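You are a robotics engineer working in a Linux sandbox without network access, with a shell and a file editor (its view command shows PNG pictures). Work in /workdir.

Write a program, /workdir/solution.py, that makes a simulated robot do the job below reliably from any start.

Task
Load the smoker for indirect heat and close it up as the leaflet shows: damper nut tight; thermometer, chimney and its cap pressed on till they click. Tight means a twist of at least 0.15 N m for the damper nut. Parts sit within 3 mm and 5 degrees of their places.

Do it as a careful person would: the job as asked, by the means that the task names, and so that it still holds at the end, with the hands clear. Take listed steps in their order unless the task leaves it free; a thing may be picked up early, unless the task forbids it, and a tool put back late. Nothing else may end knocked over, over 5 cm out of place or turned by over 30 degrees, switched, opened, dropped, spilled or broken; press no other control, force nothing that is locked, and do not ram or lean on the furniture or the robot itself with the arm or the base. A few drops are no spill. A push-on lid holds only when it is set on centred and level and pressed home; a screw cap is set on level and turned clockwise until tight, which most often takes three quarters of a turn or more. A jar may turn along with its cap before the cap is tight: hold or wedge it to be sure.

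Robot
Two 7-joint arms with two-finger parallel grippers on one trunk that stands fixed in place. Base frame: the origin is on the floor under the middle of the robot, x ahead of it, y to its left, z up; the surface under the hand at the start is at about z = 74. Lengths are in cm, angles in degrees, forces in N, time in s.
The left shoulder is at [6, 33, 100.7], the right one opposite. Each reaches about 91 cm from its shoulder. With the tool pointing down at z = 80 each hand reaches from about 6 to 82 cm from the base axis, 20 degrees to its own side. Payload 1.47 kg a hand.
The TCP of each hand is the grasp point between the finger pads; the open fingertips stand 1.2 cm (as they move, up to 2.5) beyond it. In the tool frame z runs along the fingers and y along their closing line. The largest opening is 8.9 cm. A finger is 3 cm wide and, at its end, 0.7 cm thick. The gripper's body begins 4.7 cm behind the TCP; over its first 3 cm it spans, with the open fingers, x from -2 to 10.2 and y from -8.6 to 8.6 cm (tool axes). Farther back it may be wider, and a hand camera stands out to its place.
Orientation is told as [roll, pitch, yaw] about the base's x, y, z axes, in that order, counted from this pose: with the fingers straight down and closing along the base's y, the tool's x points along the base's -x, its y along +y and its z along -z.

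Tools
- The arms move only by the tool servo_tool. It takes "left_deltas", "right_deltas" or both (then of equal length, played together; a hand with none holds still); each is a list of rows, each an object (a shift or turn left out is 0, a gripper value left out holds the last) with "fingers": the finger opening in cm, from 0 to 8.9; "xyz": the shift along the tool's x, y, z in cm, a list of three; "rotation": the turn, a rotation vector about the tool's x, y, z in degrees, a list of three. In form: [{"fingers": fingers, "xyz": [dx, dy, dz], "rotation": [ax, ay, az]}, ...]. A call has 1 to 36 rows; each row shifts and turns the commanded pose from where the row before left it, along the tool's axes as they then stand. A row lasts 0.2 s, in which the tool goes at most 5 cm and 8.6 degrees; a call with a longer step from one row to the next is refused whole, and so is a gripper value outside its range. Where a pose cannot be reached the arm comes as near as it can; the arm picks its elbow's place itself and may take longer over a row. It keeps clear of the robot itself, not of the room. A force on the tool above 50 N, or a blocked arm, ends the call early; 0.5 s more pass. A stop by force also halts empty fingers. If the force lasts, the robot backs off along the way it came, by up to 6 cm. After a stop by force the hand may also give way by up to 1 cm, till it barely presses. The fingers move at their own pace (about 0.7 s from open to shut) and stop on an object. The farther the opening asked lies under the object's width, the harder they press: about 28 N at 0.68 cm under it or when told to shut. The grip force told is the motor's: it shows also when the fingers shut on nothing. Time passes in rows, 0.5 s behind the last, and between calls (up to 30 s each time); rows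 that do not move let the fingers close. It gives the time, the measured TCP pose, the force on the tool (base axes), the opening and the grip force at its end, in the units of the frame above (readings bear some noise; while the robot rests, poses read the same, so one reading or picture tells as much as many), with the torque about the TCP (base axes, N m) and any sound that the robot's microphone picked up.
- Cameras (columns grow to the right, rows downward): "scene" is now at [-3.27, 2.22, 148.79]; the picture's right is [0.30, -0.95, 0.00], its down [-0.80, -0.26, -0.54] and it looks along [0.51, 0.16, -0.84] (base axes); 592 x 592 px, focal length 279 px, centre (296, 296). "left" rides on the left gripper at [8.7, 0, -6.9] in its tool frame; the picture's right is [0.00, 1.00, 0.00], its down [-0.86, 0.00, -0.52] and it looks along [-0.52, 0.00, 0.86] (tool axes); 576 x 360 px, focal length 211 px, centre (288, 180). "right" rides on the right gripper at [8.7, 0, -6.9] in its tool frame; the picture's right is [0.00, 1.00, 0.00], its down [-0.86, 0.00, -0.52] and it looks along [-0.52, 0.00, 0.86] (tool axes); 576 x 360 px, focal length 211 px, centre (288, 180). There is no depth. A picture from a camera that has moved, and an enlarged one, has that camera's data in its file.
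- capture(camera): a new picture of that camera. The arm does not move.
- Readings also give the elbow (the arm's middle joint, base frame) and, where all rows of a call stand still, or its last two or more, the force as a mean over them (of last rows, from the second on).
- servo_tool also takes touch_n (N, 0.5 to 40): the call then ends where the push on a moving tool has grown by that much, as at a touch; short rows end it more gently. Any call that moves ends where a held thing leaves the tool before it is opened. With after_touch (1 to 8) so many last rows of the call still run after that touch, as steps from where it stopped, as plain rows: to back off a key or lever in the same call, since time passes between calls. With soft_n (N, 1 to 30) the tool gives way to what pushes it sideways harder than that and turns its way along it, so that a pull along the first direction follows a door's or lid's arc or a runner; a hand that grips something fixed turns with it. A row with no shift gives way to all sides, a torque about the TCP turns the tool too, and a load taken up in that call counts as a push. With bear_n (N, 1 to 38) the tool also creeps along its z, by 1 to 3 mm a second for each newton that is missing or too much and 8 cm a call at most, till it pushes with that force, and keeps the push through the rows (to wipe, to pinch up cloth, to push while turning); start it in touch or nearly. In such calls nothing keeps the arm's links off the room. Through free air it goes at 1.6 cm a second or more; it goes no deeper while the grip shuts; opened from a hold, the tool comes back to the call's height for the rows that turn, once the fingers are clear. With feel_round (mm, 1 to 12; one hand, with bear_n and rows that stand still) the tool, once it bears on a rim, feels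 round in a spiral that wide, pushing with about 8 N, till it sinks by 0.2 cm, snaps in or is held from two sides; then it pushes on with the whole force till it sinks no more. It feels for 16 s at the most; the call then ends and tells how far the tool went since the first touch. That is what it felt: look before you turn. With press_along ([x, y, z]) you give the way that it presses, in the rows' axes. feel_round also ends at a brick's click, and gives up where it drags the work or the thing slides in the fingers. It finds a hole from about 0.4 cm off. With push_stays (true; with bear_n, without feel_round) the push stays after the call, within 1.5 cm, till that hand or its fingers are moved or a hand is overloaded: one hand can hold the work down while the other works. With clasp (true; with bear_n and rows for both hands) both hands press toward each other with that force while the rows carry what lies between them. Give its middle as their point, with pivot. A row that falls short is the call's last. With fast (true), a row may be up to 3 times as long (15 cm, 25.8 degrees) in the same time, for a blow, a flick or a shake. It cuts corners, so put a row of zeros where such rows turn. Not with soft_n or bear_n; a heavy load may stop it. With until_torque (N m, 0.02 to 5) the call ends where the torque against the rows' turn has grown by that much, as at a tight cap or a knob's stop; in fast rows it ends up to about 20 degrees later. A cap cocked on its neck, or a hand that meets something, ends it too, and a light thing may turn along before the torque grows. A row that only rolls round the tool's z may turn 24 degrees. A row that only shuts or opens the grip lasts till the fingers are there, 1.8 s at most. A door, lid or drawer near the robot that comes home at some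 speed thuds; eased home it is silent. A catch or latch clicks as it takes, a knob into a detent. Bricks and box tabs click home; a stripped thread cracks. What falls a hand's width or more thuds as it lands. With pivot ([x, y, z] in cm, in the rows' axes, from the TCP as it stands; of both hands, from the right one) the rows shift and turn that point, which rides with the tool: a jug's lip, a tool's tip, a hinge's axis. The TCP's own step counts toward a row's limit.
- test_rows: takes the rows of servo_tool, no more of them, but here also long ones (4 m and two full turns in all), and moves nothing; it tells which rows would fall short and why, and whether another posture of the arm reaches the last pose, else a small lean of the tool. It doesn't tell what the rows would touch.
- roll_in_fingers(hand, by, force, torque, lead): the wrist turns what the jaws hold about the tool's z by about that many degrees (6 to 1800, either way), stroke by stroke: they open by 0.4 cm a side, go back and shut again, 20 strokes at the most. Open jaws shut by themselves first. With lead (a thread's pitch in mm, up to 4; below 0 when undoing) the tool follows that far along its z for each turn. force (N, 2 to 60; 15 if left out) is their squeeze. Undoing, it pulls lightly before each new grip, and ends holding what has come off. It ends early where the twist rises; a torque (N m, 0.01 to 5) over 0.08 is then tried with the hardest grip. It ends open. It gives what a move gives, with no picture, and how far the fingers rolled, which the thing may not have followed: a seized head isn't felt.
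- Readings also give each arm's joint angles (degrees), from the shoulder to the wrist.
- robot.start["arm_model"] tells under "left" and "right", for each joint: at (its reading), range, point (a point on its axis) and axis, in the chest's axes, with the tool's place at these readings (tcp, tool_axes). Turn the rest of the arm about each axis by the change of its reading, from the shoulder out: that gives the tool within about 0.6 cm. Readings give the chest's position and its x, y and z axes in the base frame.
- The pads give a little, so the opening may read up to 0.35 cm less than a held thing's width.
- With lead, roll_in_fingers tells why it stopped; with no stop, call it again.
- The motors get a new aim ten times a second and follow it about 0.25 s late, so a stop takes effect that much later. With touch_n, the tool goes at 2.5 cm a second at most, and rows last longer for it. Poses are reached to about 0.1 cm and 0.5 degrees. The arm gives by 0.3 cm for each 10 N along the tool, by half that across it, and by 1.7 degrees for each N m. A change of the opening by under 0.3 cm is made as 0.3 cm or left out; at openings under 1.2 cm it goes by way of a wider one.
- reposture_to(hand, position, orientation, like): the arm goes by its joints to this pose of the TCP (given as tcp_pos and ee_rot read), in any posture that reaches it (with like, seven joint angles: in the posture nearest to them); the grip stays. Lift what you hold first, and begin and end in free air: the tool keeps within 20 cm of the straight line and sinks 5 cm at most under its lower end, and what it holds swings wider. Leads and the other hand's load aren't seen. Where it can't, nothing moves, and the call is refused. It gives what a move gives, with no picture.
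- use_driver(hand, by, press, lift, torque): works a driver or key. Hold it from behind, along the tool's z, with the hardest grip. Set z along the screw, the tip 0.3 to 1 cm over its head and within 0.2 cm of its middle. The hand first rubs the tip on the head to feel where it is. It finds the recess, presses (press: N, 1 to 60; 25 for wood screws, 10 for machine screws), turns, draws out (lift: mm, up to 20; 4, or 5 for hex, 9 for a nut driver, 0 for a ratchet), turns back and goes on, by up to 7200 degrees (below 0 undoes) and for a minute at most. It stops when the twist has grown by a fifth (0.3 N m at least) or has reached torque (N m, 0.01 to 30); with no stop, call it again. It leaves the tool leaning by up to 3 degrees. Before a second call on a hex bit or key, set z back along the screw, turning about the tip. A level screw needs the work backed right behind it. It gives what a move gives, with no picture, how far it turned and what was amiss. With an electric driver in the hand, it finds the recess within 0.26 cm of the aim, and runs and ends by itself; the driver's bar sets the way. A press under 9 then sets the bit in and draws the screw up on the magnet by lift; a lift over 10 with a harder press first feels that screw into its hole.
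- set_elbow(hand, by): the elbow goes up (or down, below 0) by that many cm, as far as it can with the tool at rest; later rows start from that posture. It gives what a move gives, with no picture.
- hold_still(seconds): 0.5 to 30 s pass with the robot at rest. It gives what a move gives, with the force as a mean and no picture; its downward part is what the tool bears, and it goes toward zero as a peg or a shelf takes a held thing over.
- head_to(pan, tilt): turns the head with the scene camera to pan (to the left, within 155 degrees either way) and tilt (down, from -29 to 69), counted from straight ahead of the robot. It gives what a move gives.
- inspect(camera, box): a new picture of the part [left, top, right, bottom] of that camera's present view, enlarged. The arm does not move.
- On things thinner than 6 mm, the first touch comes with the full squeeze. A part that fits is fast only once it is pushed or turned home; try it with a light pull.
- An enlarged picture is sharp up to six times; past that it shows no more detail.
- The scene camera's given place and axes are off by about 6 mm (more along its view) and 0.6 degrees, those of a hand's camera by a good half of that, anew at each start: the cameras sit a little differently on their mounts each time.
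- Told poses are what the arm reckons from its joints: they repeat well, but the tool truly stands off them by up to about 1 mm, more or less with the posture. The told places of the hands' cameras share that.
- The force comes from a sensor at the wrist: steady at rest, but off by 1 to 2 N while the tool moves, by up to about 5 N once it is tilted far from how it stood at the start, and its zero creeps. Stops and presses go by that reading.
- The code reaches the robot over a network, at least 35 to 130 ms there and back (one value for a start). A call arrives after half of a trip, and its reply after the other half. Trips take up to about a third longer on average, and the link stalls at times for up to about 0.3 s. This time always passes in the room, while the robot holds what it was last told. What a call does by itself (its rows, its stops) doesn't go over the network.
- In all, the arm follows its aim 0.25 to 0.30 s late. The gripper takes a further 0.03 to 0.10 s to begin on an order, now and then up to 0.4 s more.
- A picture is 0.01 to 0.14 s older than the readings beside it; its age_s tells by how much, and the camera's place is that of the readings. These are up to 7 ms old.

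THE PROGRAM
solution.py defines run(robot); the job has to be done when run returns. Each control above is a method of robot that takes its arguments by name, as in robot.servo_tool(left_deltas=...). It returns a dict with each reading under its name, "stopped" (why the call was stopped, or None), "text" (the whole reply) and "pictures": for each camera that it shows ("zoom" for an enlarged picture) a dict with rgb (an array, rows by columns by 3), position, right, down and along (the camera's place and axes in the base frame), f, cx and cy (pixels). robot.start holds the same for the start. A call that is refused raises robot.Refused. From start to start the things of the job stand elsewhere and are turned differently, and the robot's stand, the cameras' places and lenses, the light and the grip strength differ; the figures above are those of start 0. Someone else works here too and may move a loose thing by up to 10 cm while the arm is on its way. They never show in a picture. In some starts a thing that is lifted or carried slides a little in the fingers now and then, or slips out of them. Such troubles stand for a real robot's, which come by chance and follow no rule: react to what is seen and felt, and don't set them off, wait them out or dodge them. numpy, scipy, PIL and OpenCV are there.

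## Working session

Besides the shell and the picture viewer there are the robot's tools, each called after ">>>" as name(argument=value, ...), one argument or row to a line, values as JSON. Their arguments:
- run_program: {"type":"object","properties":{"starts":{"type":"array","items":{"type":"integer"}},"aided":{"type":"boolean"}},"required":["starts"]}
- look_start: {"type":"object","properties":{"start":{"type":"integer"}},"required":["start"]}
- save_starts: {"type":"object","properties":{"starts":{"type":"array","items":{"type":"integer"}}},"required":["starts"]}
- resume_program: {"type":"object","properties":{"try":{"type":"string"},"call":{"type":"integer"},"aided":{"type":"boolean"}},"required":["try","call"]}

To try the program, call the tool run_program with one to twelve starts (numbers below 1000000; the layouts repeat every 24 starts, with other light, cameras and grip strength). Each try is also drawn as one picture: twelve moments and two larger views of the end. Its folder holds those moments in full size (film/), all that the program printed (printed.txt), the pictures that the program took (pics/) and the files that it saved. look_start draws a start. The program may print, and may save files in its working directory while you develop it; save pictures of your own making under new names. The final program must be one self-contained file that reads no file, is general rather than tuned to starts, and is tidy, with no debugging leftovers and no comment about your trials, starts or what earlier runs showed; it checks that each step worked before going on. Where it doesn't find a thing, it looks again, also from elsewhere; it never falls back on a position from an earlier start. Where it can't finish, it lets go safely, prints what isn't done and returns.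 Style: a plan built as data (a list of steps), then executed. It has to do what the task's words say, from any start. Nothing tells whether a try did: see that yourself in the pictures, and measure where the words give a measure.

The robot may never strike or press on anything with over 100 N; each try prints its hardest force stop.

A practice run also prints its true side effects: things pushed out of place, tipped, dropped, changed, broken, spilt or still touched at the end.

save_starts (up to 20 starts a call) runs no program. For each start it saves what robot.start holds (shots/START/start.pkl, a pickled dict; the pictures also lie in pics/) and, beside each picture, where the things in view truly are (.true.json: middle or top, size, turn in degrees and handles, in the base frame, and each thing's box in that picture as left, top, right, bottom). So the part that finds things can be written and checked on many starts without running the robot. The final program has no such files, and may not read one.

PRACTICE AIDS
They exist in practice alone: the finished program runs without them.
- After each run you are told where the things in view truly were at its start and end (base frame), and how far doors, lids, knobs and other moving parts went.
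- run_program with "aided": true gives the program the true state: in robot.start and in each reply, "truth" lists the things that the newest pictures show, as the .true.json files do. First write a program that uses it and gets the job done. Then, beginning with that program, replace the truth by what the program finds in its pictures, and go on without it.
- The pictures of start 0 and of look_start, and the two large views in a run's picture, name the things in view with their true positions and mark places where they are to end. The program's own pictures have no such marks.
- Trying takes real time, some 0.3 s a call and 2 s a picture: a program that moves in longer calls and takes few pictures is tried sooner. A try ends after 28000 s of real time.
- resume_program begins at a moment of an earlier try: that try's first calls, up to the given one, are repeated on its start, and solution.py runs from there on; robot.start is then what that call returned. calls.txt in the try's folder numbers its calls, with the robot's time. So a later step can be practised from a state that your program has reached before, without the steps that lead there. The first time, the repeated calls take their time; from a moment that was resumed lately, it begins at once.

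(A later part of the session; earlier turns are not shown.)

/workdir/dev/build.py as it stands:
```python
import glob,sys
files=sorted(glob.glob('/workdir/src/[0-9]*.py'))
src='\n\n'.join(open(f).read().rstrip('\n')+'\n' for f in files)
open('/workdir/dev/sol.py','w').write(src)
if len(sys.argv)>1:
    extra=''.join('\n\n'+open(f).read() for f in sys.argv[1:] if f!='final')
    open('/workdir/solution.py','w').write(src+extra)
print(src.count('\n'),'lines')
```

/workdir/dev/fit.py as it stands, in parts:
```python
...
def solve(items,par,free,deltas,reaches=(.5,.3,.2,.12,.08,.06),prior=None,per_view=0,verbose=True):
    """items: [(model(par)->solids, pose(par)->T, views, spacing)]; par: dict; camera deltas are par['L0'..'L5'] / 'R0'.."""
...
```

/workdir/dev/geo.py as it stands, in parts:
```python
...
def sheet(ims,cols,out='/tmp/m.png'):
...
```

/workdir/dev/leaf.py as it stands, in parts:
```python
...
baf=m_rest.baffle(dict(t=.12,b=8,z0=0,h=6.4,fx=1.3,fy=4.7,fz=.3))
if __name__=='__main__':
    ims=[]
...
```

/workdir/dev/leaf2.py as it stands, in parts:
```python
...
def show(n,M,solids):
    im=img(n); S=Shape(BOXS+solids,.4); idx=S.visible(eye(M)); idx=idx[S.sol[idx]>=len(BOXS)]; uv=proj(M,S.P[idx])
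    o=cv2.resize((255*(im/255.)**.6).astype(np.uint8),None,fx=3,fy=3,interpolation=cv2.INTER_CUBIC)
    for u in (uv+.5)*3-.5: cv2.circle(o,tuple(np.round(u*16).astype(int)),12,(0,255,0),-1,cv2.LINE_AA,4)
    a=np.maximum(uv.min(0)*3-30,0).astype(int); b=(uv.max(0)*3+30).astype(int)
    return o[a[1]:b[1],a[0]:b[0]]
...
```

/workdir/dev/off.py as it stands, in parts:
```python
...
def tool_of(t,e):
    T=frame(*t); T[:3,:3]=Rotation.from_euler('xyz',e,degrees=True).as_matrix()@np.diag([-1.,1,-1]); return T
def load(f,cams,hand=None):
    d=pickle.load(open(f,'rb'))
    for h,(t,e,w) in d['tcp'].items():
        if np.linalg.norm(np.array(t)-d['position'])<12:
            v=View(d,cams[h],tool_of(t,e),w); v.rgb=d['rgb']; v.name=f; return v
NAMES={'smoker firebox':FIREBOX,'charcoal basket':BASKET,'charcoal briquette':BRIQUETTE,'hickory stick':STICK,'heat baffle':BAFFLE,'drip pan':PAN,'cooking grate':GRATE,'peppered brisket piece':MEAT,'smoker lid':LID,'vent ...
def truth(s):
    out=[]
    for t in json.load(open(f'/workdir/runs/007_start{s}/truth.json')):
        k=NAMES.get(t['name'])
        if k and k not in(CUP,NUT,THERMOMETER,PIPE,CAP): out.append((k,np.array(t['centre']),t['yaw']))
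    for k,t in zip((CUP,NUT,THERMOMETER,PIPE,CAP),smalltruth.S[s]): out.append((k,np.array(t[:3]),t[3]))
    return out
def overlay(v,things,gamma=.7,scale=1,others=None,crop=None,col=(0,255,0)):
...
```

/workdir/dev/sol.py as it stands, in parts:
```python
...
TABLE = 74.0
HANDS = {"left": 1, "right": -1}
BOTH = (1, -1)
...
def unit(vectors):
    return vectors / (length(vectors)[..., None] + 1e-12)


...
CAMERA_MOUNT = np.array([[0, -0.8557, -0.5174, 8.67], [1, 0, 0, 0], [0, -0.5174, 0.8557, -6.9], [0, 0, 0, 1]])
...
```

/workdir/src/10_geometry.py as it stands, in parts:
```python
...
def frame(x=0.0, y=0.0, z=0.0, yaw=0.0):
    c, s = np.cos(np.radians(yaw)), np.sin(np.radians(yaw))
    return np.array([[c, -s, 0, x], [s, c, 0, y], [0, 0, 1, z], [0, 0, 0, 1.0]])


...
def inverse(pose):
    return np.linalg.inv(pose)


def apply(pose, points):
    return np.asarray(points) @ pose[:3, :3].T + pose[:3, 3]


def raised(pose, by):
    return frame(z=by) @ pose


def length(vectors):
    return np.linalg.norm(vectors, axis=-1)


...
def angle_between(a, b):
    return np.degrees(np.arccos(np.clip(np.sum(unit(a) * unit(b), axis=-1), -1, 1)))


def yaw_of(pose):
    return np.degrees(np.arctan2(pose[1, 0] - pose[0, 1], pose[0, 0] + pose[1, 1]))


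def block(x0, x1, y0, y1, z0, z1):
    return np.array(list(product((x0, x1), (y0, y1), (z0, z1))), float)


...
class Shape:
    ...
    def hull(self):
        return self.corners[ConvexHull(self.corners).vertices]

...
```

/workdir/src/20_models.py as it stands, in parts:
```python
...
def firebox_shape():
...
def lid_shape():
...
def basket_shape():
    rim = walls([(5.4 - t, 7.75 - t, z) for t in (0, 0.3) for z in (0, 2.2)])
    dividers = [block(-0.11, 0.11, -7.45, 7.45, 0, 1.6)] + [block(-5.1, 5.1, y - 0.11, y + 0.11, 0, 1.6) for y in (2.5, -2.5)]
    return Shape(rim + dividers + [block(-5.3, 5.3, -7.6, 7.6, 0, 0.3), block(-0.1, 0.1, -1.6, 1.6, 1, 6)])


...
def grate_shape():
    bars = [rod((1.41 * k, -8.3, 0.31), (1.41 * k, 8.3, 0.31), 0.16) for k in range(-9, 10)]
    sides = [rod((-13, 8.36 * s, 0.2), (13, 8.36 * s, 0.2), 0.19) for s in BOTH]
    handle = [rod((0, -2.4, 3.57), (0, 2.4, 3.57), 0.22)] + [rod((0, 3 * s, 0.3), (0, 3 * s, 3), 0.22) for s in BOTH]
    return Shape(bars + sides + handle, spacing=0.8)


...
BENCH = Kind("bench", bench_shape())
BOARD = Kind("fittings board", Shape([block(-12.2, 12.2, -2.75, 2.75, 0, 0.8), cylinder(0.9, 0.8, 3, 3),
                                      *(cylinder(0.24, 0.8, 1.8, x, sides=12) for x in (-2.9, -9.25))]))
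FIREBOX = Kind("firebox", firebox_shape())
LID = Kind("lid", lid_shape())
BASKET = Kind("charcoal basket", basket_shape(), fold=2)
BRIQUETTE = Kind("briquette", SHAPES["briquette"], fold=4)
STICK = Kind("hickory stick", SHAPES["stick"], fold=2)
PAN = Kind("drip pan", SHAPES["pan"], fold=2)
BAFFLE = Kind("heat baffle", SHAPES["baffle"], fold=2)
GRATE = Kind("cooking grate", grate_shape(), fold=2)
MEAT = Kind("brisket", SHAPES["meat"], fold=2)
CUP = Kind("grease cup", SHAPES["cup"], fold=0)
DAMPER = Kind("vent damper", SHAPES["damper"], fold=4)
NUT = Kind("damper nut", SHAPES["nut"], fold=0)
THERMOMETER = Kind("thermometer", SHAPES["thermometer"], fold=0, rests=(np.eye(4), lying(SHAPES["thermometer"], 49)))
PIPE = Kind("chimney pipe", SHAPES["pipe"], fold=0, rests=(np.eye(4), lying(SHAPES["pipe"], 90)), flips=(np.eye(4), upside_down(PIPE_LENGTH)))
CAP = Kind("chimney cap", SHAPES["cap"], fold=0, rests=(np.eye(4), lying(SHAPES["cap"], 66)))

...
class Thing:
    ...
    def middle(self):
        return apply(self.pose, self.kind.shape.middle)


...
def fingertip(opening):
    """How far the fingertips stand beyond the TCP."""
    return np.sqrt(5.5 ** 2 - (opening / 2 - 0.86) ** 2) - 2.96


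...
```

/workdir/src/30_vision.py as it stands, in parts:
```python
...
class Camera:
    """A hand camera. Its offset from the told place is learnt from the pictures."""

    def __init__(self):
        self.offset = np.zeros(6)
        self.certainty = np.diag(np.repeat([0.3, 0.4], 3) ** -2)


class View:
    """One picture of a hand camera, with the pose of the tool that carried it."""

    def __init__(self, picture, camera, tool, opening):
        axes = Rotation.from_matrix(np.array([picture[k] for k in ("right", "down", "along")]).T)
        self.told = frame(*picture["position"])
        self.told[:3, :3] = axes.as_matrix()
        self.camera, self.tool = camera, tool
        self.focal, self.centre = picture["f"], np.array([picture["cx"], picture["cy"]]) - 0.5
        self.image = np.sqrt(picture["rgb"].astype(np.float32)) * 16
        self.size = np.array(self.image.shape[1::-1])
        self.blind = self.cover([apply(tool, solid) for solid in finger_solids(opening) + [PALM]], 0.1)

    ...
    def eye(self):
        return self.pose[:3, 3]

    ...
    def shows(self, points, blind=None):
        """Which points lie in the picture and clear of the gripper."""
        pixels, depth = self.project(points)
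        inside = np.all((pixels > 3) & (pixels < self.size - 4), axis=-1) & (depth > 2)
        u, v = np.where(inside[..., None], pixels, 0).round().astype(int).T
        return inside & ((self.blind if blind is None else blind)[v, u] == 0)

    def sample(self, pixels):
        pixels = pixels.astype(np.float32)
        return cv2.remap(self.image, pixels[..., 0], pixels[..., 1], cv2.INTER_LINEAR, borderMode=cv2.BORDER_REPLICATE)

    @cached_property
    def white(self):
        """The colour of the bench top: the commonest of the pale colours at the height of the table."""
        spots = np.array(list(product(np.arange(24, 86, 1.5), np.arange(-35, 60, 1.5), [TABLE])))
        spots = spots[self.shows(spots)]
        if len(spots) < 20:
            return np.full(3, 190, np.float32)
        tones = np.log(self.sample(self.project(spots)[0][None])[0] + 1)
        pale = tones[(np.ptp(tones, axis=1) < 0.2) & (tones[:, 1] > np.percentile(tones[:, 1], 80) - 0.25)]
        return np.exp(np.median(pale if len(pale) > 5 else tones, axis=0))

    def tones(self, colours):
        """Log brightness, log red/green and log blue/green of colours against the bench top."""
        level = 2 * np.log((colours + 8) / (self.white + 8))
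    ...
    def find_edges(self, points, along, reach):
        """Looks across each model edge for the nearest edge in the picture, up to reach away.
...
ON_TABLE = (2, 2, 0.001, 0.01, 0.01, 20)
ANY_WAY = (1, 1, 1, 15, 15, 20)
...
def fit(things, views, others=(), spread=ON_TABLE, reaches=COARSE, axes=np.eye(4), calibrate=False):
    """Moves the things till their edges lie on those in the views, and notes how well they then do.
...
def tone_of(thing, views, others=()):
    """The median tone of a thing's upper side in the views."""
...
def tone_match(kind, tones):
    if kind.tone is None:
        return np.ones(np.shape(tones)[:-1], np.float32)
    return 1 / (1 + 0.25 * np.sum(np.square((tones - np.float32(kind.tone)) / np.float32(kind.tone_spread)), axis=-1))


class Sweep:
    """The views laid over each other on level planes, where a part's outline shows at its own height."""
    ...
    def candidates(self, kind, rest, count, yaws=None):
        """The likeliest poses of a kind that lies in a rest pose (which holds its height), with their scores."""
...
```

View /tmp/m.png

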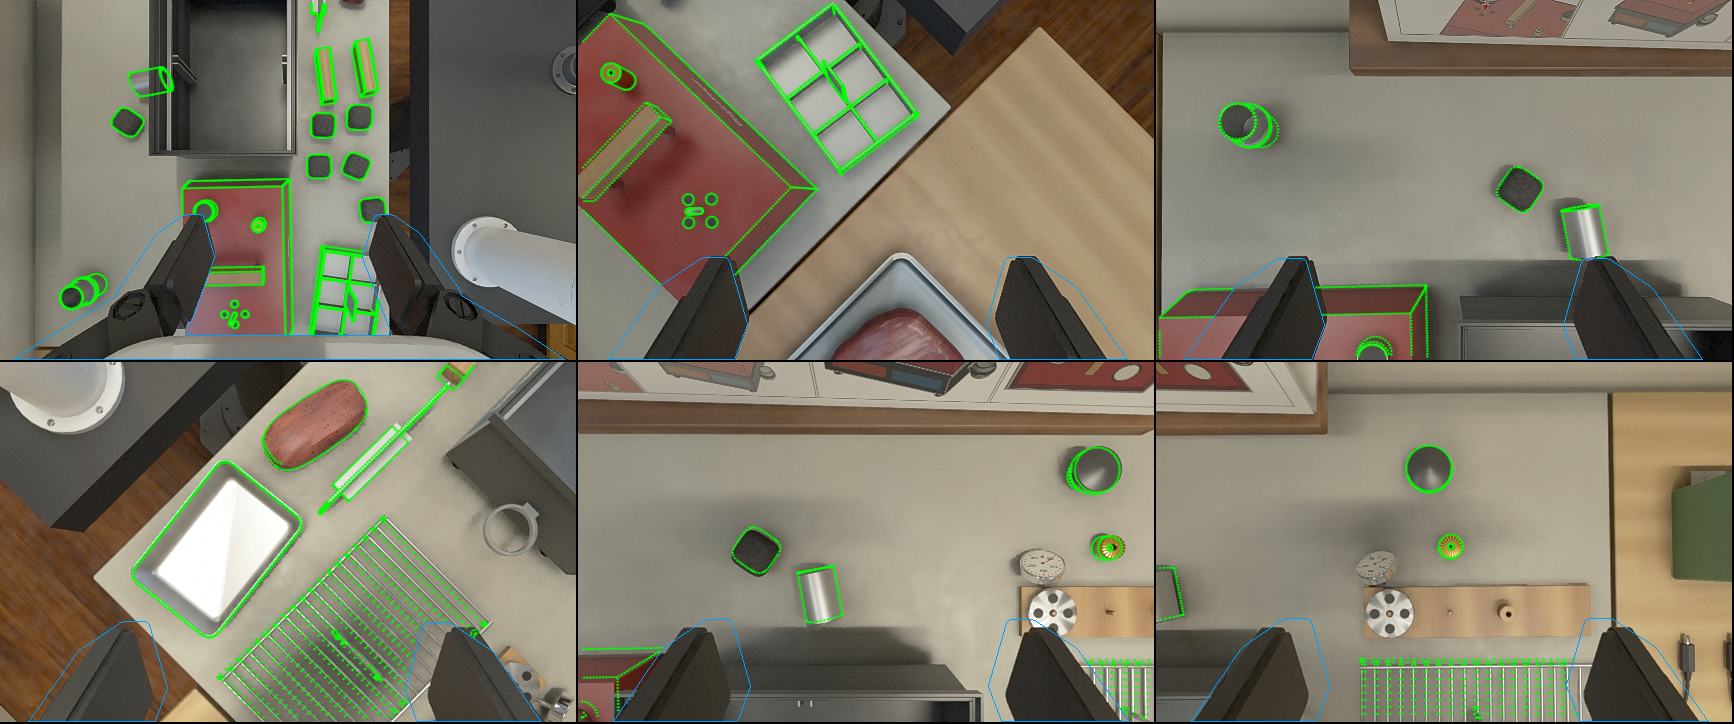

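```bash
cd /workdir && python - <<'EOF'
import re
p='src/20_models.py'; s=open(p).read()
for name,tone in (('"firebox", firebox_shape()','(-1.2, 0, 0.05)'),('"lid", lid_shape()','(-0.75, 0.62, 0.03)'),('basket_shape(), fold=2','(0.2, 0, 0.06)'),('SHAPES["briquette"], fold=4','(-1.0, 0, 0.06)'),('SHAPES["stick"], fold=2','(-0.05, 0.21, -0.29)'),('SHAPES["pan"], fold=2','(0.4, 0, 0.08)'),('SHAPES["baffle"], fold=2','(-0.1, 0, 0.04)'),('grate_shape(), fold=2','(-0.1, 0, 0.02)'),('SHAPES["meat"], fold=2','(-0.63, 0.55, -0.03)'),('SHAPES["cup"], fold=0','(-0.6, 0, 0.03)'),('SHAPES["damper"], fold=4','(-0.2, 0, 0.04)'),('SHAPES["nut"], fold=0','(-0.45, 0.2, -0.75), tone_spread=(0.5, 0.12, 0.25)'),('SHAPES["thermometer"], fold=0','(0.15, 0, 0.03)'),('SHAPES["pipe"], fold=0','(-0.25, 0, 0.05)'),('SHAPES["cap"], fold=0','(-0.86, 0, 0.03)'),('(-2.9, -9.25))])','(0, 0.25, -0.3)')):
    assert name in s,name
    s=s.replace(name,name+', tone='+tone)
open(p,'w').write(s)
p='src/10_geometry.py'; s=open(p).read()
s=s.replace('''    @cached_property
    def surface(self):''','''    @cached_property
    def hull_planes(self):
        return ConvexHull(self.hull).equations

    @cached_property
    def surface(self):''')
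open(p,'w').write(s)
EOF
cat >> src/30_vision.py <<'EOF'


def overlap(a, b):
    """The larger share of one thing that lies within the other's hull."""
    if length(a.middle - b.middle) > a.kind.shape.radius + b.kind.shape.radius:
        return 0.0
    shares = []
    for one, other in ((a, b), (b, a)):
        points, planes = one.kind.shape.surface, other.kind.shape.hull_planes
        points = apply(inverse(other.pose) @ one.pose, points[::len(points) // 150 + 1])
        shares.append(np.mean((points @ planes[:, :3].T + planes[:, 3]).max(1) < -0.1))
    return max(shares)


def best_views(views, point, count):
    """The views that show a point from nearest and steepest."""
    def worth(view):
        ray = view.eye - point
        return view.shows(point + block(-2, 2, -2, 2, 0, 0)).mean() * view.focal * ray[2] / (ray @ ray)
    return sorted(views, key=worth, reverse=True)[:count]


def search(kinds, views, known, low, high, floors):
    """Finds things of the listed kinds between the corners low and high, as far as they show.

    floors lists the level surfaces that they may lie on, as (the thing it belongs to, height).
    """
    owners = [owner for owner, _ in floors]
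    solid = [t for t in known if t not in owners and t.kind is not BENCH]
    sweep, options = Sweep(views, low, high, solid), []
    for kind in dict.fromkeys(kinds):
        guesses = [(score, Thing(kind, pose)) for (owner, height), rest in product(floors, kind.rests)
                   for score, pose in sweep.candidates(kind, raised(rest, height), 30)
                   if lies_over(apply(pose, kind.shape.middle), owner)]
        guesses = [thing for _, thing in sorted(guesses, key=lambda guess: -guess[0])
                   if all(overlap(thing, other) < 0.15 for other in solid)]
        for guess in guesses[:kinds.count(kind) + (3 if kind.shape.radius > 6 else 9)]:
            near = best_views(views, guess.middle, 5)
            variants = [(guess, ON_TABLE, 1.0)]
            if kind.fold == 1:
                variants.append((Thing(kind, turned_about(guess.pose, (0, 0, 0), 180)), ON_TABLE, 1.0))
            if kind.shape.radius < 6 and len(floors) > 1:
                variants.append((Thing(kind, guess.pose), ANY_WAY, 0.9))
            for thing, spread, trust in variants:
                fit([thing], near, known, spread)
                options.append((trust * thing.support * tone_match(kind, tone_of(thing, near, known)) ** 0.5, thing))
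    found, missing = [], list(kinds)
    for merit, thing in sorted(options, key=lambda option: -option[0]):
        if merit > 0.3 and thing.kind in missing and all(overlap(thing, other) < 0.15 for other in found + solid):
            thing.merit = merit
            found.append(thing)
            missing.remove(thing.kind)
    search.options = options
    return found


def lies_over(point, owner):
    shape = owner.kind.shape
    return np.all(np.abs(apply(inverse(owner.pose), point) - shape.middle)[:2] < np.ptp(shape.corners, axis=0)[:2] / 2 + 2)


def turned_about(pose, point, yaw):
    return pose @ frame(*point) @ frame(yaw=yaw) @ inverse(frame(*point))
EOF
python dev/build.py; cat > dev/t3.py <<'EOF'
from off import *
for s in map(int,sys.argv[1:]):
    cams={h:Camera() for h in HANDS}
    V=[load(f'/workdir/runs/015_start{s}/{h}{i}.pkl',cams) for h in'lr' for i in range(4)]
    Z=[load(f'/workdir/runs/015_start{s}/{h}{i}z.pkl',cams) for h in'lr' for i in range(4)]
    t0=time.time(); lo,hi=(14,-52),(98,76)
    bench=Thing(BENCH,Sweep(V,lo,hi).candidates(BENCH,frame(z=TABLE),1,[0])[0][1]); fit([bench],V)
    known=[bench]; fl=[(bench,TABLE)]; tr=truth(s); out=[]
    for i,ks in enumerate(([FIREBOX,LID],[BASKET,PAN,GRATE,BOARD,MEAT,STICK,STICK],[BAFFLE],[BRIQUETTE]*6+[CUP,DAMPER,NUT,THERMOMETER,PIPE,CAP])):
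        if i==3: fl+=[(t,TABLE+.8) for t in known if t.kind is BOARD]
        f=search(ks,V+Z,known,lo,hi,fl); known+=f
        if i<2: fit([t for t in known if t.kind is not GRATE],V+Z,known,calibrate=True)
        for k in dict.fromkeys(ks):
            for kk,p,y in tr:
                if kk is k:
                    m=[t for t in f if t.kind is k and np.linalg.norm(t.middle[:2]-p[:2])<.9]
                    wrong=max([a for a,t in search.options if t.kind is k and all(np.linalg.norm(t.middle[:2]-q[:2])>1.5 for k2,q,_ in tr if k2 is k)],default=0)
                    if not m: out.append(f'MISS {k.name} {p} {[(t.middle,round(t.merit,2)) for t in f if t.kind is k and ks.count(k)==1]}')
                    elif m[0].merit<.5 or wrong>m[0].merit-.1 and k is not BRIQUETTE or angle_between(m[0].pose[:3,2],np.array([0,0,1.]))>3 and k is not PIPE: out.append(f'{k.name} m{m[0].merit:.2f} w{wrong:.2f} tilt{angle_between(m[0].pose[:3,2],np.array([0,0,1.])):.0f} dz{m[0].middle[2]-p[2]:.1f}')
    print(s,round(time.time()-t0),'bench',bench.pose[:2,3],round(yaw_of(bench.pose),2),[ (t.kind.name,round(t.merit,2),round(yaw_of(t.pose))) for t in known if t.kind in(BOARD,FIREBOX,LID)],'; '.join(out),flush=True)
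    pickle.dump(([(t.kind.name,t.pose) for t in known],{h:c.offset for h,c in cams.items()}),open(f'/tmp/known{s}.pkl','wb'))
EOF
export OMP_NUM_THREADS=1 OPENBLAS_NUM_THREADS=1; (python dev/t3.py 0 1 2 3 4 5 > /tmp/a.txt 2>&1 & python dev/t3.py 6 7 8 9 10 11 > /tmp/b.txt 2>&1; wait); cat /tmp/a.txt /tmp/b.txt
```

```text
748 lines
0 25 bench [56.49 12.16] -0.02 [('lid', np.float64(0.69), -93), ('firebox', np.float64(0.56), -90), ('fittings board', np.float64(0.6), -94)] firebox m0.56 w0.50 tilt0 dz1.3; cooking grate m0.74 w0.70 tilt0 dz0.0; MISS chimney pipe [75.7 44.2 75.9] [(array([ 27.6 , -34.49,  76.11]), np.float64(0.3))]
1 26 bench [61.13 17.18] 0.03 [('lid', np.float64(0.57), -3), ('firebox', np.float64(0.52), -91), ('fittings board', np.float64(0.64), -90)] firebox m0.52 w0.50 tilt0 dz1.3; cooking grate m0.72 w0.67 tilt0 dz-0.0; MISS heat baffle [42.3  0.2 77.2] [(array([ 70.32, -31.05,  77.2 ]), np.float64(0.32))]; briquette m0.84 w0.42 tilt4 dz-0.6; MISS briquette [53.  43.9 75.4] []; briquette m0.76 w0.42 tilt7 dz-0.7; grease cup m0.49 w0.42 tilt0 dz0.0; damper nut m0.55 w0.27 tilt4 dz-0.4; thermometer m0.56 w0.46 tilt0 dz0.1; MISS chimney pipe [47.8 36.  75.9] []
2 26 bench [61.46 17.13] 0.07 [('lid', np.float64(0.55), -90), ('firebox', np.float64(0.47), 87), ('fittings board', np.float64(0.63), -90)] MISS firebox [57.1 16.5 80.1] [(array([57.22, 21.41, 81.4 ]), np.float64(0.47))]; cooking grate m0.72 w0.63 tilt0 dz-0.0; briquette m0.82 w0.45 tilt13 dz-0.2; MISS briquette [41.3 33.2 75.4] []; grease cup m0.49 w0.43 tilt5 dz-0.2; damper nut m0.64 w0.30 tilt4 dz-0.3; MISS chimney pipe [88.  48.2 75.9] [(array([41.4 , 34.  , 75.95]), np.float64(0.34))]
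3 26 bench [56.41  2.25] -0.02 [('lid', np.float64(0.58), -89), ('firebox', np.float64(0.44), -90), ('fittings board', np.float64(0.5), -90)] firebox m0.44 w0.44 tilt0 dz1.3; cooking grate m0.60 w0.55 tilt0 dz0.0; MISS briquette [71.1  9.8 75.4] []; MISS thermometer [ 68.9 -21.2  75.2] []; MISS chimney pipe [66.5  2.8 75.9] [(array([66.13,  4.14, 75.95]), np.float64(0.38))]
4 24 bench [51.35  7.22] 0.02 [('lid', np.float64(0.73), -90), ('firebox', np.float64(0.62), -1), ('fittings board', np.float64(0.68), -90)] firebox m0.62 w0.59 tilt0 dz1.3; MISS cooking grate [ 45.3 -26.8  75.9] [(array([ 45.1 , -29.88,  75.9 ]), np.float64(0.61))]; MISS briquette [41.2 -8.9 75.4] []; MISS briquette [26.  13.  75.4] []; vent damper m0.50 w0.28 tilt0 dz0.0; damper nut m0.46 w0.27 tilt13 dz0.1; chimney pipe m0.62 w0.54 tilt90 dz0.1; MISS chimney cap [ 78.6 -20.5  75.8] [(array([26.68, 12.97, 75.54]), np.float64(0.4))]
5 26 bench [56.58 12.  ] 0.0 [('firebox', np.float64(0.65), -90), ('lid', np.float64(0.56), -91), ('fittings board', np.float64(0.73), -89)] firebox m0.65 w0.65 tilt0 dz1.3; cooking grate m0.73 w0.68 tilt0 dz-0.0; MISS briquette [65.5  2.8 75.4] []; chimney pipe m0.42 w0.34 tilt90 dz0.0
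6 27 bench [51.48 16.99] 0.04 [('lid', np.float64(0.61), -95), ('firebox', np.float64(0.48), -89), ('fittings board', np.float64(0.69), -90)] firebox m0.48 w0.48 tilt0 dz1.3; cooking grate m0.73 w0.67 tilt0 dz0.0; grease cup m0.59 w0.43 tilt3 dz-0.9
7 26 bench [56.4  12.15] -0.13 [('lid', np.float64(0.56), -90), ('firebox', np.float64(0.54), 14), ('fittings board', np.float64(0.52), -90)] firebox m0.54 w0.52 tilt0 dz1.3; cooking grate m0.64 w0.60 tilt0 dz0.0; damper nut m0.45 w0.26 tilt0 dz-0.4; MISS chimney pipe [75.5 37.1 75.9] []; MISS chimney cap [73.5 -7.5 75.8] [(array([74.31, -6.41, 75.8 ]), np.float64(0.74))]
8 25 bench [56.1  16.98] -0.04 [('lid', np.float64(0.61), -90), ('firebox', np.float64(0.46), -90), ('fittings board', np.float64(0.58), -89)] firebox m0.46 w0.46 tilt0 dz1.3; cooking grate m0.67 w0.64 tilt0 dz0.0; MISS briquette [64.1 25.  75.4] []
9 27 bench [61.26 12.07] -0.01 [('lid', np.float64(0.63), -95), ('firebox', np.float64(0.55), -90), ('fittings board', np.float64(0.62), -88)] firebox m0.55 w0.54 tilt0 dz1.3; MISS cooking grate [ 55.1 -21.3  75.9] [(array([ 55.48, -24.11,  75.9 ]), np.float64(0.64))]; MISS briquette [35.2 22.  75.4] []; MISS briquette [41.9 20.  75.4] []; grease cup m0.48 w0.45 tilt0 dz0.1; vent damper m0.49 w0.34 tilt1 dz0.4; damper nut m0.51 w0.21 tilt9 dz0.4; thermometer m0.54 w0.35 tilt49 dz-0.0; chimney pipe m0.45 w0.37 tilt91 dz-0.4
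10 26 bench [56.62 12.  ] -0.24 [('firebox', np.float64(0.54), -90), ('lid', np.float64(0.32), -85), ('fittings board', np.float64(0.66), -90)] firebox m0.54 w0.53 tilt0 dz1.3; lid m0.32 w0.27 tilt0 dz-0.0; cooking grate m0.65 w0.61 tilt0 dz0.0; briquette m0.86 w0.40 tilt3 dz-1.0; briquette m0.53 w0.40 tilt18 dz-0.2; briquette m0.64 w0.40 tilt3 dz-1.0; briquette m0.63 w0.40 tilt3 dz-0.8; grease cup m0.52 w0.41 tilt3 dz-0.4; chimney pipe m0.49 w0.37 tilt90 dz0.1; chimney cap m0.68 w0.38 tilt4 dz-0.3
11 26 bench [56.52  2.18] 0.21 [('lid', np.float64(0.49), -89), ('firebox', np.float64(0.48), 90), ('fittings board', np.float64(0.61), -91)] MISS firebox [50.5  0.6 80.1] [(array([50.53,  5.62, 81.4 ]), np.float64(0.48))]; lid m0.49 w0.26 tilt0 dz-0.0; MISS cooking grate [ 50.7 -32.   75.9] [(array([ 50.86, -30.75,  75.9 ]), np.float64(0.55))]; MISS hickory stick [66.   6.4 75.2] []; briquette m0.77 w0.55 tilt4 dz-0.7; briquette m0.85 w0.55 tilt8 dz-0.8; briquette m0.79 w0.55 tilt6 dz-0.8; grease cup m0.47 w0.35 tilt5 dz-0.5; vent damper m0.48 w0.31 tilt0 dz-0.0; damper nut m0.44 w0.23 tilt10 dz-0.6; thermometer m0.57 w0.32 tilt4 dz-0.5; MISS chimney pipe [85.1 31.8 75.9] [(array([27.5 , 49.24, 75.95]), np.float64(0.32))]; chimney cap m0.35 w0.34 tilt0 dz-0.4
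```

```bash
cd /workdir && cat > dev/t4.py <<'EOF'
from off import *
s=int(sys.argv[1])
kn,offs=pickle.load(open(f'/tmp/known{s}.pkl','rb')); K={k.name:k for k in list(NAMES.values())+[BENCH]}
things=[Thing(K[n],p) for n,p in kn]; cams={h:Camera() for h in HANDS}
for h in cams: cams[h].offset=offs[h]
print(offs)
sheet([overlay(load(f'/workdir/runs/015_start{s}/{n}.pkl',cams),things) for n in sys.argv[2:]],3)
EOF
python dev/t4.py 11 l0 l1 l2 r0 r1 r2 l2z r1z r2z
```

```text
{'left': array([ 0.16,  0.11, -0.06,  0.35, -0.05,  0.58]), 'right': array([-0.03,  0.09,  0.25,  0.44,  0.06, -0.19])}
```

View /tmp/m.png

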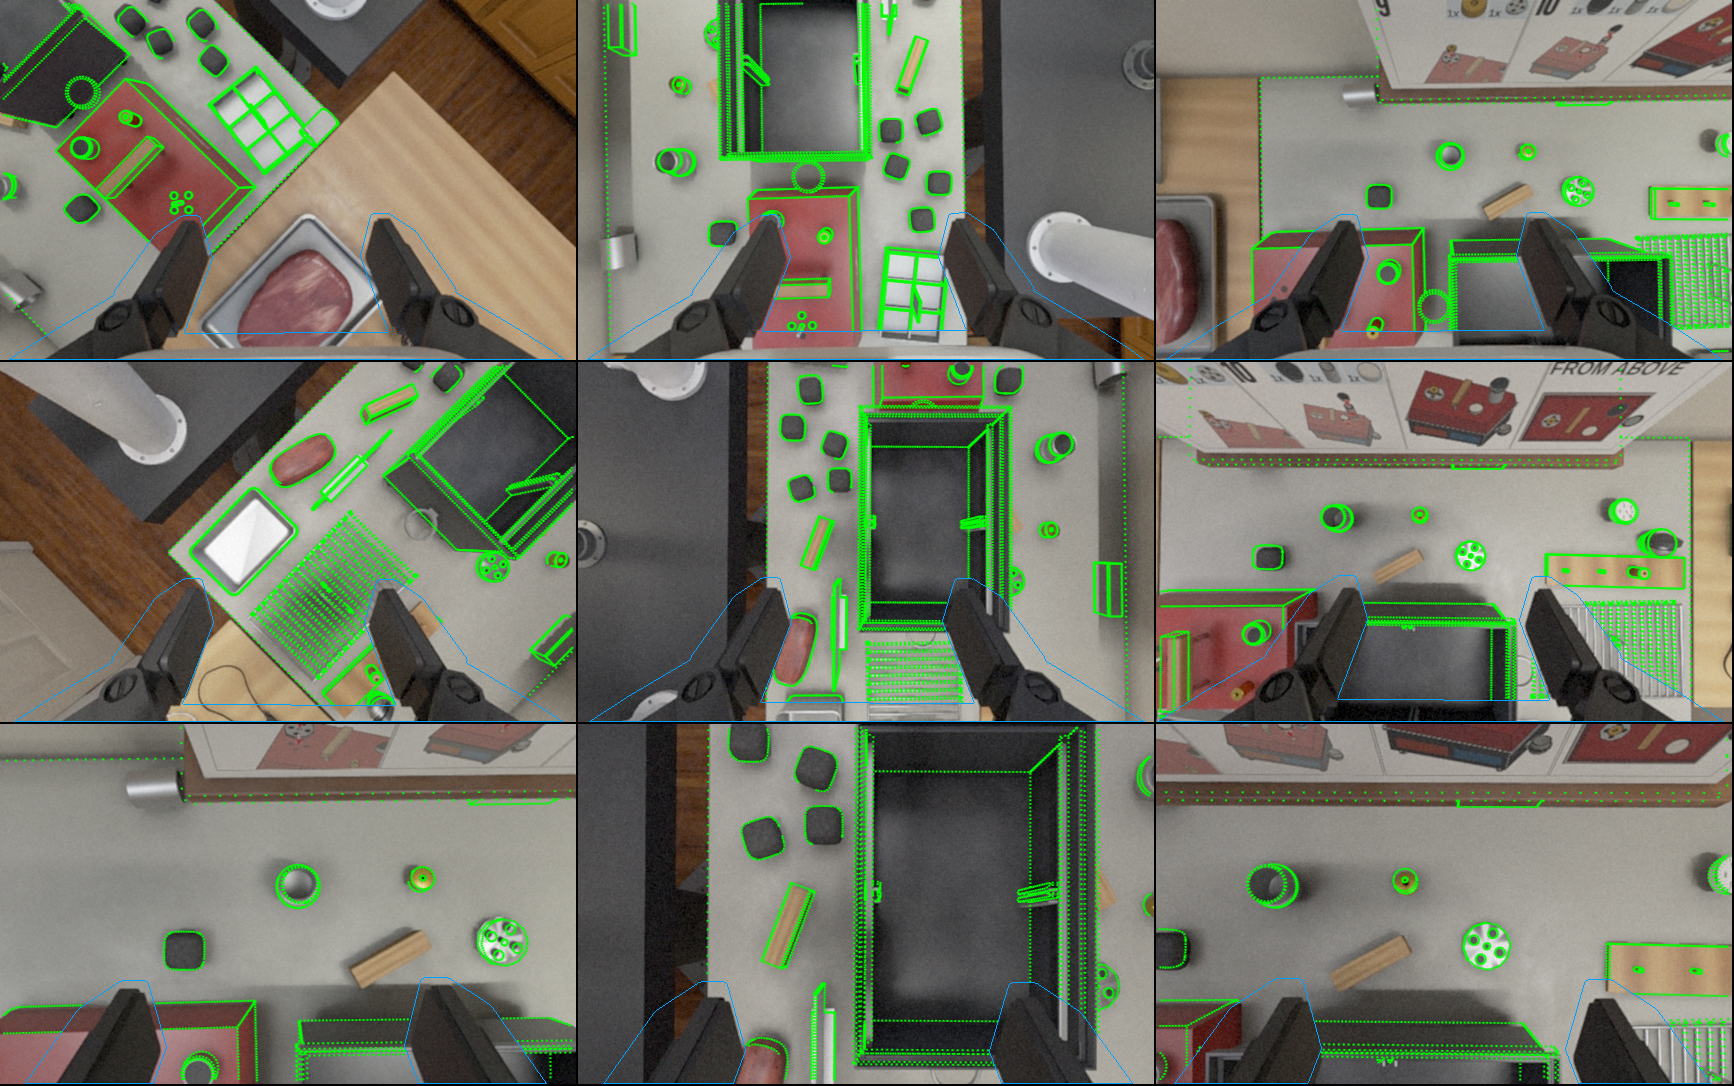

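```bash
cd /workdir && ls runs/006_start0 runs/005_start0 runs/009_start0| grep -v pkl | tr '\n' ' ' && cat > dev/t5.py <<'EOF'
from off import *
ims=[]
for f in ('runs/015_start9/r3.pkl','runs/015_start6/l2.pkl'):
    cams={h:Camera() for h in HANDS}; v=load(f,cams)
    im=(255*(v.rgb/255.)**.4).astype(np.uint8)[190:360,60:516]
    ims.append(cv2.resize(im,None,fx=3.3,fy=3.3,interpolation=cv2.INTER_CUBIC))
sheet(ims,1)
EOF
python dev/t5.py
```

```text
runs/005_start0: baf_a.png baf_az.png baf_top.png baf_topz.png bas_a.png bas_az.png bas_top.png bas_topz.png box_a.png box_az.png box_top.png box_topz.png briq_a.png briq_az.png briq_top.png briq_topz.png calls.txt far_a.png far_az.png far_b.png far_bz.png film film.png grate_a.png grate_az.png grate_top.png grate_topz.png lid_a.png lid_az.png lid_top.png lid_topz.png log.txt pan_a.png pan_az.png pan_top.png pan_topz.png pics printed.txt rack_a.png rack_az.png rack_top.png rack_topz.png ring_a.png ring_az.png solution.py  runs/006_start0: calls.txt cap_a.png cap_az.png cap_b.png cap_bz.png dam_a.png dam_az.png dam_b.png dam_bz.png film film.png g0.png g0z.png g_0.png g_0z.png g_2.5.png g_2.5z.png g_5.2.png g_5.2z.png g_8.9.png g_8.9z.png gs_0.png gs_0z.png gs_8.9.png gs_8.9z.png leaf.png leaf00.png leaf01.png leaf02.png leaf10.png leaf11.png leaf12.png leaf20.png leaf21.png leaf22.png log.txt pics printed.txt ring_b.png ring_bz.png self_0.png self_2.5.png self_5.2.png self_8.9.png solution.py th_a.png th_az.png th_b.png th_bz.png  runs/009_start0: away.png calls.txt film film.png l.png leaf00.png leaf00_0.png leaf00_1.png leaf00_2.png leaf01.png leaf01_0.png leaf01_1.png leaf01_2.png leaf10.png leaf10_0.png leaf10_1.png leaf10_2.png leaf11.png leaf11_0.png leaf11_1.png leaf11_2.png log.txt pics printed.txt r.png solution.py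 
```

View /tmp/m.png

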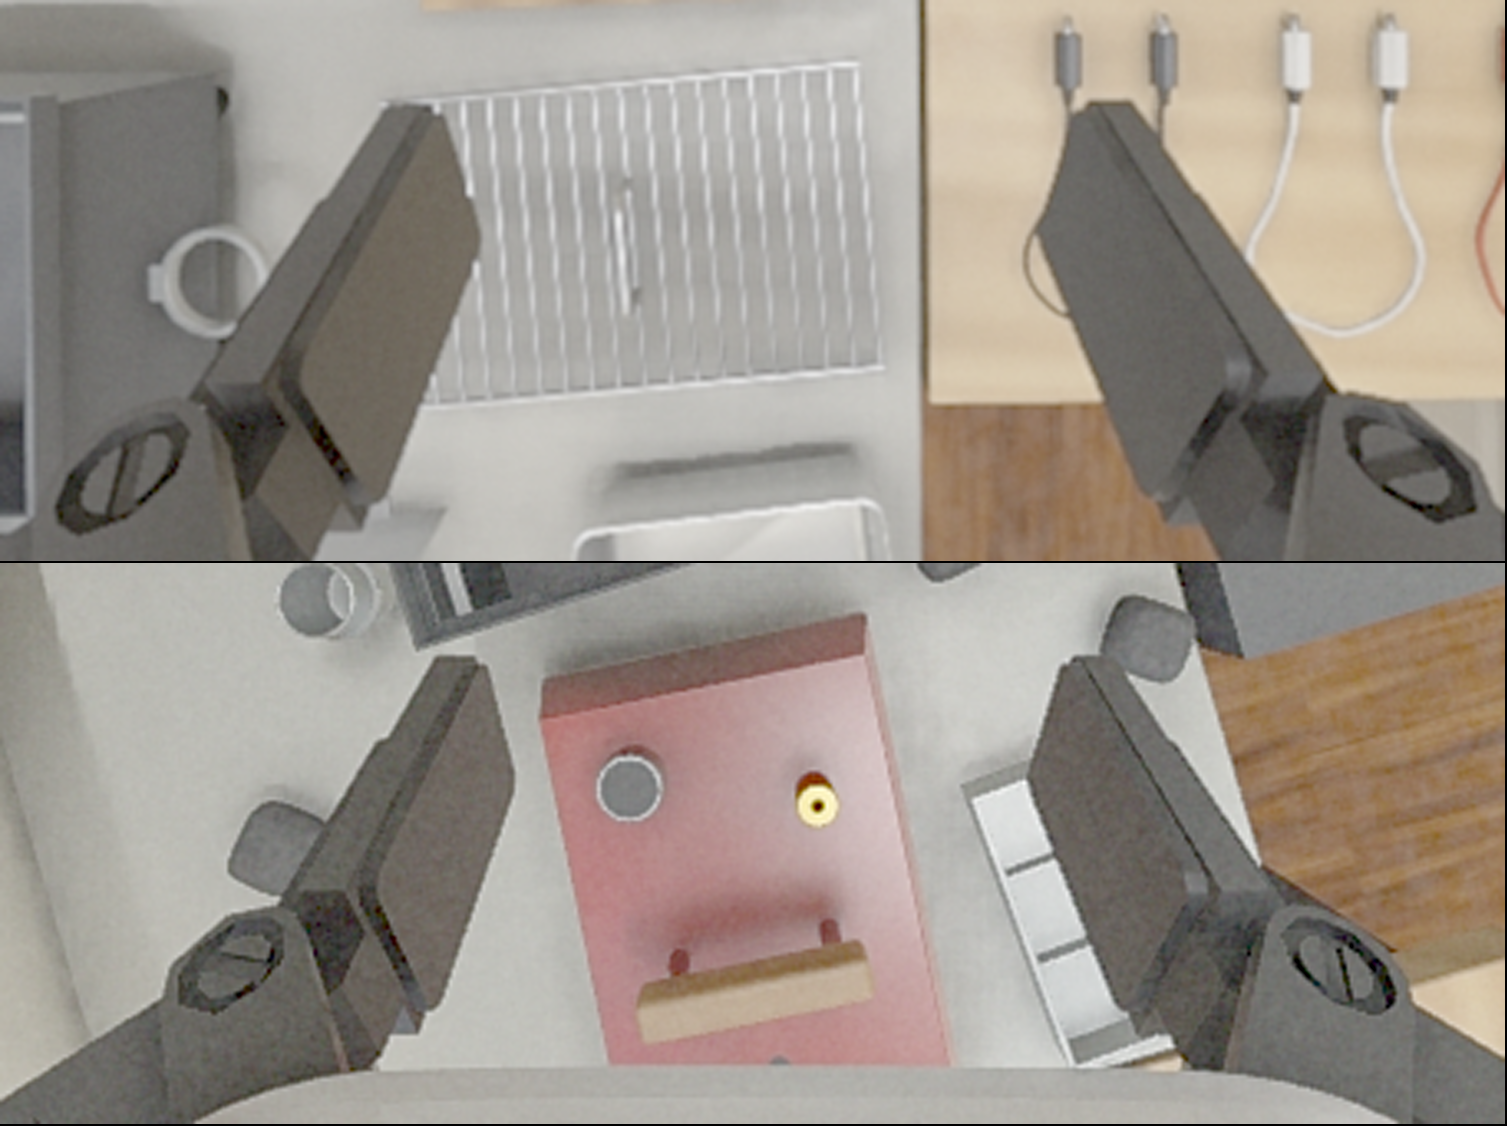

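```bash
cd /workdir && python - <<'EOF'
p='dev/off.py'; s=open(p).read()
s=s.replace('''            v=View(d,cams[h],tool_of(t,e),w); v.rgb''','''            import os
            st=os.path.dirname(f)+'/start.pkl'
            if not os.path.exists(st): st='/workdir/shots/0/start.pkl'
            if st not in ST: ST[st]=pickle.load(open(st,'rb'))
            S=ST[st]; cams[h].shift=S['pictures'][h]['position']-(tool_of(S[h+'_tcp_pos'],S[h+'_ee_rot'])@CAMERA_MOUNT)[:3,3]
            v=View(d,cams[h],w); v.hand=h; v.opening=w; v.rgb''').replace('def load(','ST={}\ndef load(')
open(p,'w').write(s)
p='src/30_vision.py'; s=open(p).read()
s=s.replace('''    def __init__(self):
        self.offset''','''    def __init__(self, shift=(0, 0, 0)):
        self.shift = shift            # how far its told place lies from the one that the tool's reading gives
        self.offset''')
s=s.replace('''    def __init__(self, picture, camera, tool, opening):''','''    def __init__(self, picture, camera, opening):''')
s=s.replace('''frame(*picture["position"])''','''frame(*np.subtract(picture["position"], camera.shift))''')
s=s.replace('''self.camera, self.tool = camera, tool''','''self.camera, self.opening, self.tool = camera, opening, self.told @ inverse(CAMERA_MOUNT)''')
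s=s.replace('''apply(tool, solid) for solid in finger_solids''','''apply(self.tool, solid) for solid in finger_solids''')
open(p,'w').write(s)
EOF
python dev/build.py; cat > dev/t6.py <<'EOF'
from off import *
def finger_edges(w,p):
    h,tip=w/2,fingertip(w); P=[];D=[];I=[]
    for s in BOTH:
        for i,(a,b) in enumerate((((-1,h,tip+p[0]),(1,h,tip+p[0])),((-1.5+p[1],h,tip-.4),(-1.5+p[1],h,tip-3.6)),((1.5+p[2],h+.25,tip),(1.5+p[2],h+.5,tip)),((1.5,h+.65+p[3],tip-.3),(1.5,h+.65+p[3],tip-1.1)))):
            a,b=np.array(a)*(1,s,1),np.array(b)*(1,s,1); P.append(np.linspace(a,b,8)); D.append(np.tile(unit(b-a),(8,1))); I+=[i]*8
    return np.vstack(P),np.vstack(D),np.array(I)
def calib(cam,V,p):
    prior=np.diag(np.repeat([.3,.4],3)**-2); cam.offset=np.zeros(6)
    for reach in(.8,.5,.3,.15,.1):
        R=[];M=[];W=[];II=[]
        for v in V:
            P,D,I=finger_edges(v.opening,p); P=apply(v.tool,P); n,m,w=v.find_edges(P,D@v.tool[:3,:3].T,reach); own=v.pose[:3,:3]
            R.append(-np.c_[n@own,np.radians(np.cross(P-v.eye,n))@own]); M.append(m); W.append(w/.03**2/8/len(V)); II.append(I)
        R,M,W,II=map(np.concatenate,(R,M,W,II)); st=np.zeros(6)
        for _ in range(6):
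            T=R.T*W/(1+((M+R@st)/(reach*.4))**2)**2; st=-np.linalg.solve(T@R+prior,T@M+prior@cam.offset)
        cam.offset=cam.offset+st
    return R,M+R@st,W,II
if __name__=='__main__':
    p=np.array([0,0.1,-.1,0]); data=[]
    for s in range(12):
        cams={h:Camera() for h in HANDS}
        for h in HANDS: data.append((s,h,cams[h],[load(f'/workdir/runs/015_start{s}/{h[0]}{i}.pkl',cams) for i in range(4)]))
    def ev(p):
        out=[]
        for s,h,c,V in data:
            R,M,W,I=calib(c,V,p); sg=np.sign(np.concatenate([apply(inverse(v.tool),apply(v.tool,finger_edges(v.opening,p)[0]))[:,1] for v in V]))
            out.append(np.r_[c.offset,[np.median((M*sg)[I==i]) for i in range(4)],np.median(abs(M))])
        return np.array(out)
    np.set_printoptions(precision=3)
    o=ev(p); print(o.mean(0),o.std(0))
    for it in range(2):
        f=lambda o:np.r_[o.mean(0)[[1,2]],o.mean(0)[6:10]*3]
        J=np.stack([(f(ev(p+.04*e))-f(o))/.04 for e in np.eye(4)],1); p=p-np.linalg.lstsq(J,f(o),rcond=None)[0]; o=ev(p); print(p,o.mean(0),o.std(0))
    for (s,h,c,V),r in zip(data,o): print(s,h,r,c.shift)
EOF
python dev/t6.py
```

```text
749 lines
[-0.083  0.025  0.236 -0.003 -0.025  0.045 -0.001 -0.043 -0.001  0.021  0.017] [0.16  0.17  0.355 0.063 0.08  0.135 0.009 0.014 0.005 0.016 0.005]
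[-0.203  0.111 -0.163  0.118] [-0.085  0.02   0.002 -0.007 -0.019  0.065  0.001  0.001 -0.001 -0.002  0.009] [0.165 0.176 0.375 0.064 0.081 0.153 0.003 0.007 0.004 0.01  0.004]
[-0.195  0.133 -0.139  0.129] [-0.085  0.002  0.    -0.005 -0.018  0.065  0.001 -0.001 -0.001 -0.001  0.009] [0.165 0.176 0.375 0.064 0.081 0.154 0.003 0.007 0.004 0.01  0.004]
0 left [ 0.04  -0.009 -0.055  0.001  0.035  0.096  0.001  0.001  0.    -0.004  0.007] [ 0.052 -0.005 -0.015]
0 right [ 0.011 -0.028 -0.409 -0.05   0.081  0.3    0.004 -0.007 -0.005 -0.001  0.007] [0.03  0.115 0.03 ]
1 left [-0.502  0.101 -0.141 -0.063 -0.201 -0.012 -0.002 -0.005  0.     0.007  0.011] [ 0.012  0.005 -0.045]
1 right [-0.046  0.201  0.06  -0.075 -0.028 -0.074 -0.002 -0.005  0.002  0.006  0.006] [-0.1   0.04  0.05]
2 left [-0.139  0.004 -0.213 -0.011 -0.04   0.049  0.007  0.006  0.004 -0.01   0.018] [ 0.03 -0.05 -0.05]
2 right [-0.356  0.06  -0.378 -0.074 -0.127  0.158 -0.002 -0.011  0.005 -0.002  0.008] [0.08 0.03 0.06]
3 left [-0.209  0.192 -0.316 -0.12  -0.07   0.006 -0.001 -0.014  0.003  0.002  0.006] [ 0.01   0.005 -0.05 ]
3 right [-0.063  0.166  0.952  0.049 -0.008  0.052 -0.004 -0.002 -0.009  0.019  0.009] [0.028 0.102 0.055]
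4 left [-0.08  -0.046 -0.055  0.006 -0.075 -0.199 -0.001 -0.004 -0.002 -0.     0.008] [ 0.04  -0.018 -0.02 ]
4 right [ 0.24   0.02   0.627  0.042  0.099  0.006 -0.003 -0.004 -0.004  0.011  0.006] [-0.008  0.079  0.065]
5 left [-0.136 -0.172 -0.141  0.035  0.011  0.188  0.002 -0.004  0.     0.     0.009] [-0.018 -0.007 -0.055]
5 right [ 0.095 -0.233  0.022  0.064  0.098  0.231  0.003 -0.001 -0.007  0.002  0.006] [-0.01  -0.135  0.02 ]
6 left [-0.307  0.066 -0.224 -0.061 -0.108  0.042  0.002 -0.004  0.001 -0.001  0.004] [ 0.002  0.045 -0.015]
6 right [ 0.15  -0.482 -0.54   0.085 -0.    -0.163  0.005 -0.003 -0.003 -0.004  0.006] [-0.068 -0.09   0.015]
7 left [ 0.02  -0.118  0.297  0.037 -0.02  -0.071  0.    -0.015 -0.003  0.018  0.01 ] [ 0.032  0.01  -0.055]
7 right [-0.31  -0.151  0.21   0.075 -0.099  0.15   0.002  0.004 -0.004 -0.001  0.006] [-0.08  0.09  0.01]
8 left [-0.009  0.057  0.433  0.028  0.013  0.071 -0.002  0.005 -0.002  0.     0.01 ] [-0.01   0.005 -0.03 ]
8 right [-0.019  0.219  0.178 -0.056  0.007  0.016 -0.002  0.001  0.     0.001  0.005] [-0.07  -0.032  0.04 ]
9 left [ 0.027  0.138 -0.165 -0.049  0.078  0.311  0.003  0.008 -0.004 -0.017  0.016] [ 0.04  -0.003 -0.05 ]
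9 right [-0.106  0.122  0.724  0.027  0.021  0.252 -0.001  0.001 -0.007  0.013  0.008] [0.05  0.075 0.03 ]
10 left [-0.164  0.287 -0.538 -0.141 -0.111 -0.082  0.005  0.003  0.011 -0.018  0.016] [-0.04  0.   -0.02]
10 right [-0.102 -0.089 -0.175  0.028 -0.043 -0.001  0.002  0.009 -0.002 -0.012  0.009] [ 0.06 -0.05  0.06]
11 left [ 0.057  0.033 -0.083  0.001  0.138  0.391  0.001  0.009 -0.002 -0.012  0.014] [0.03  0.015 0.   ]
11 right [-0.126 -0.291 -0.069  0.106 -0.092 -0.152  0.004  0.007 -0.003 -0.013  0.012] [-0.08 -0.02  0.05]
```

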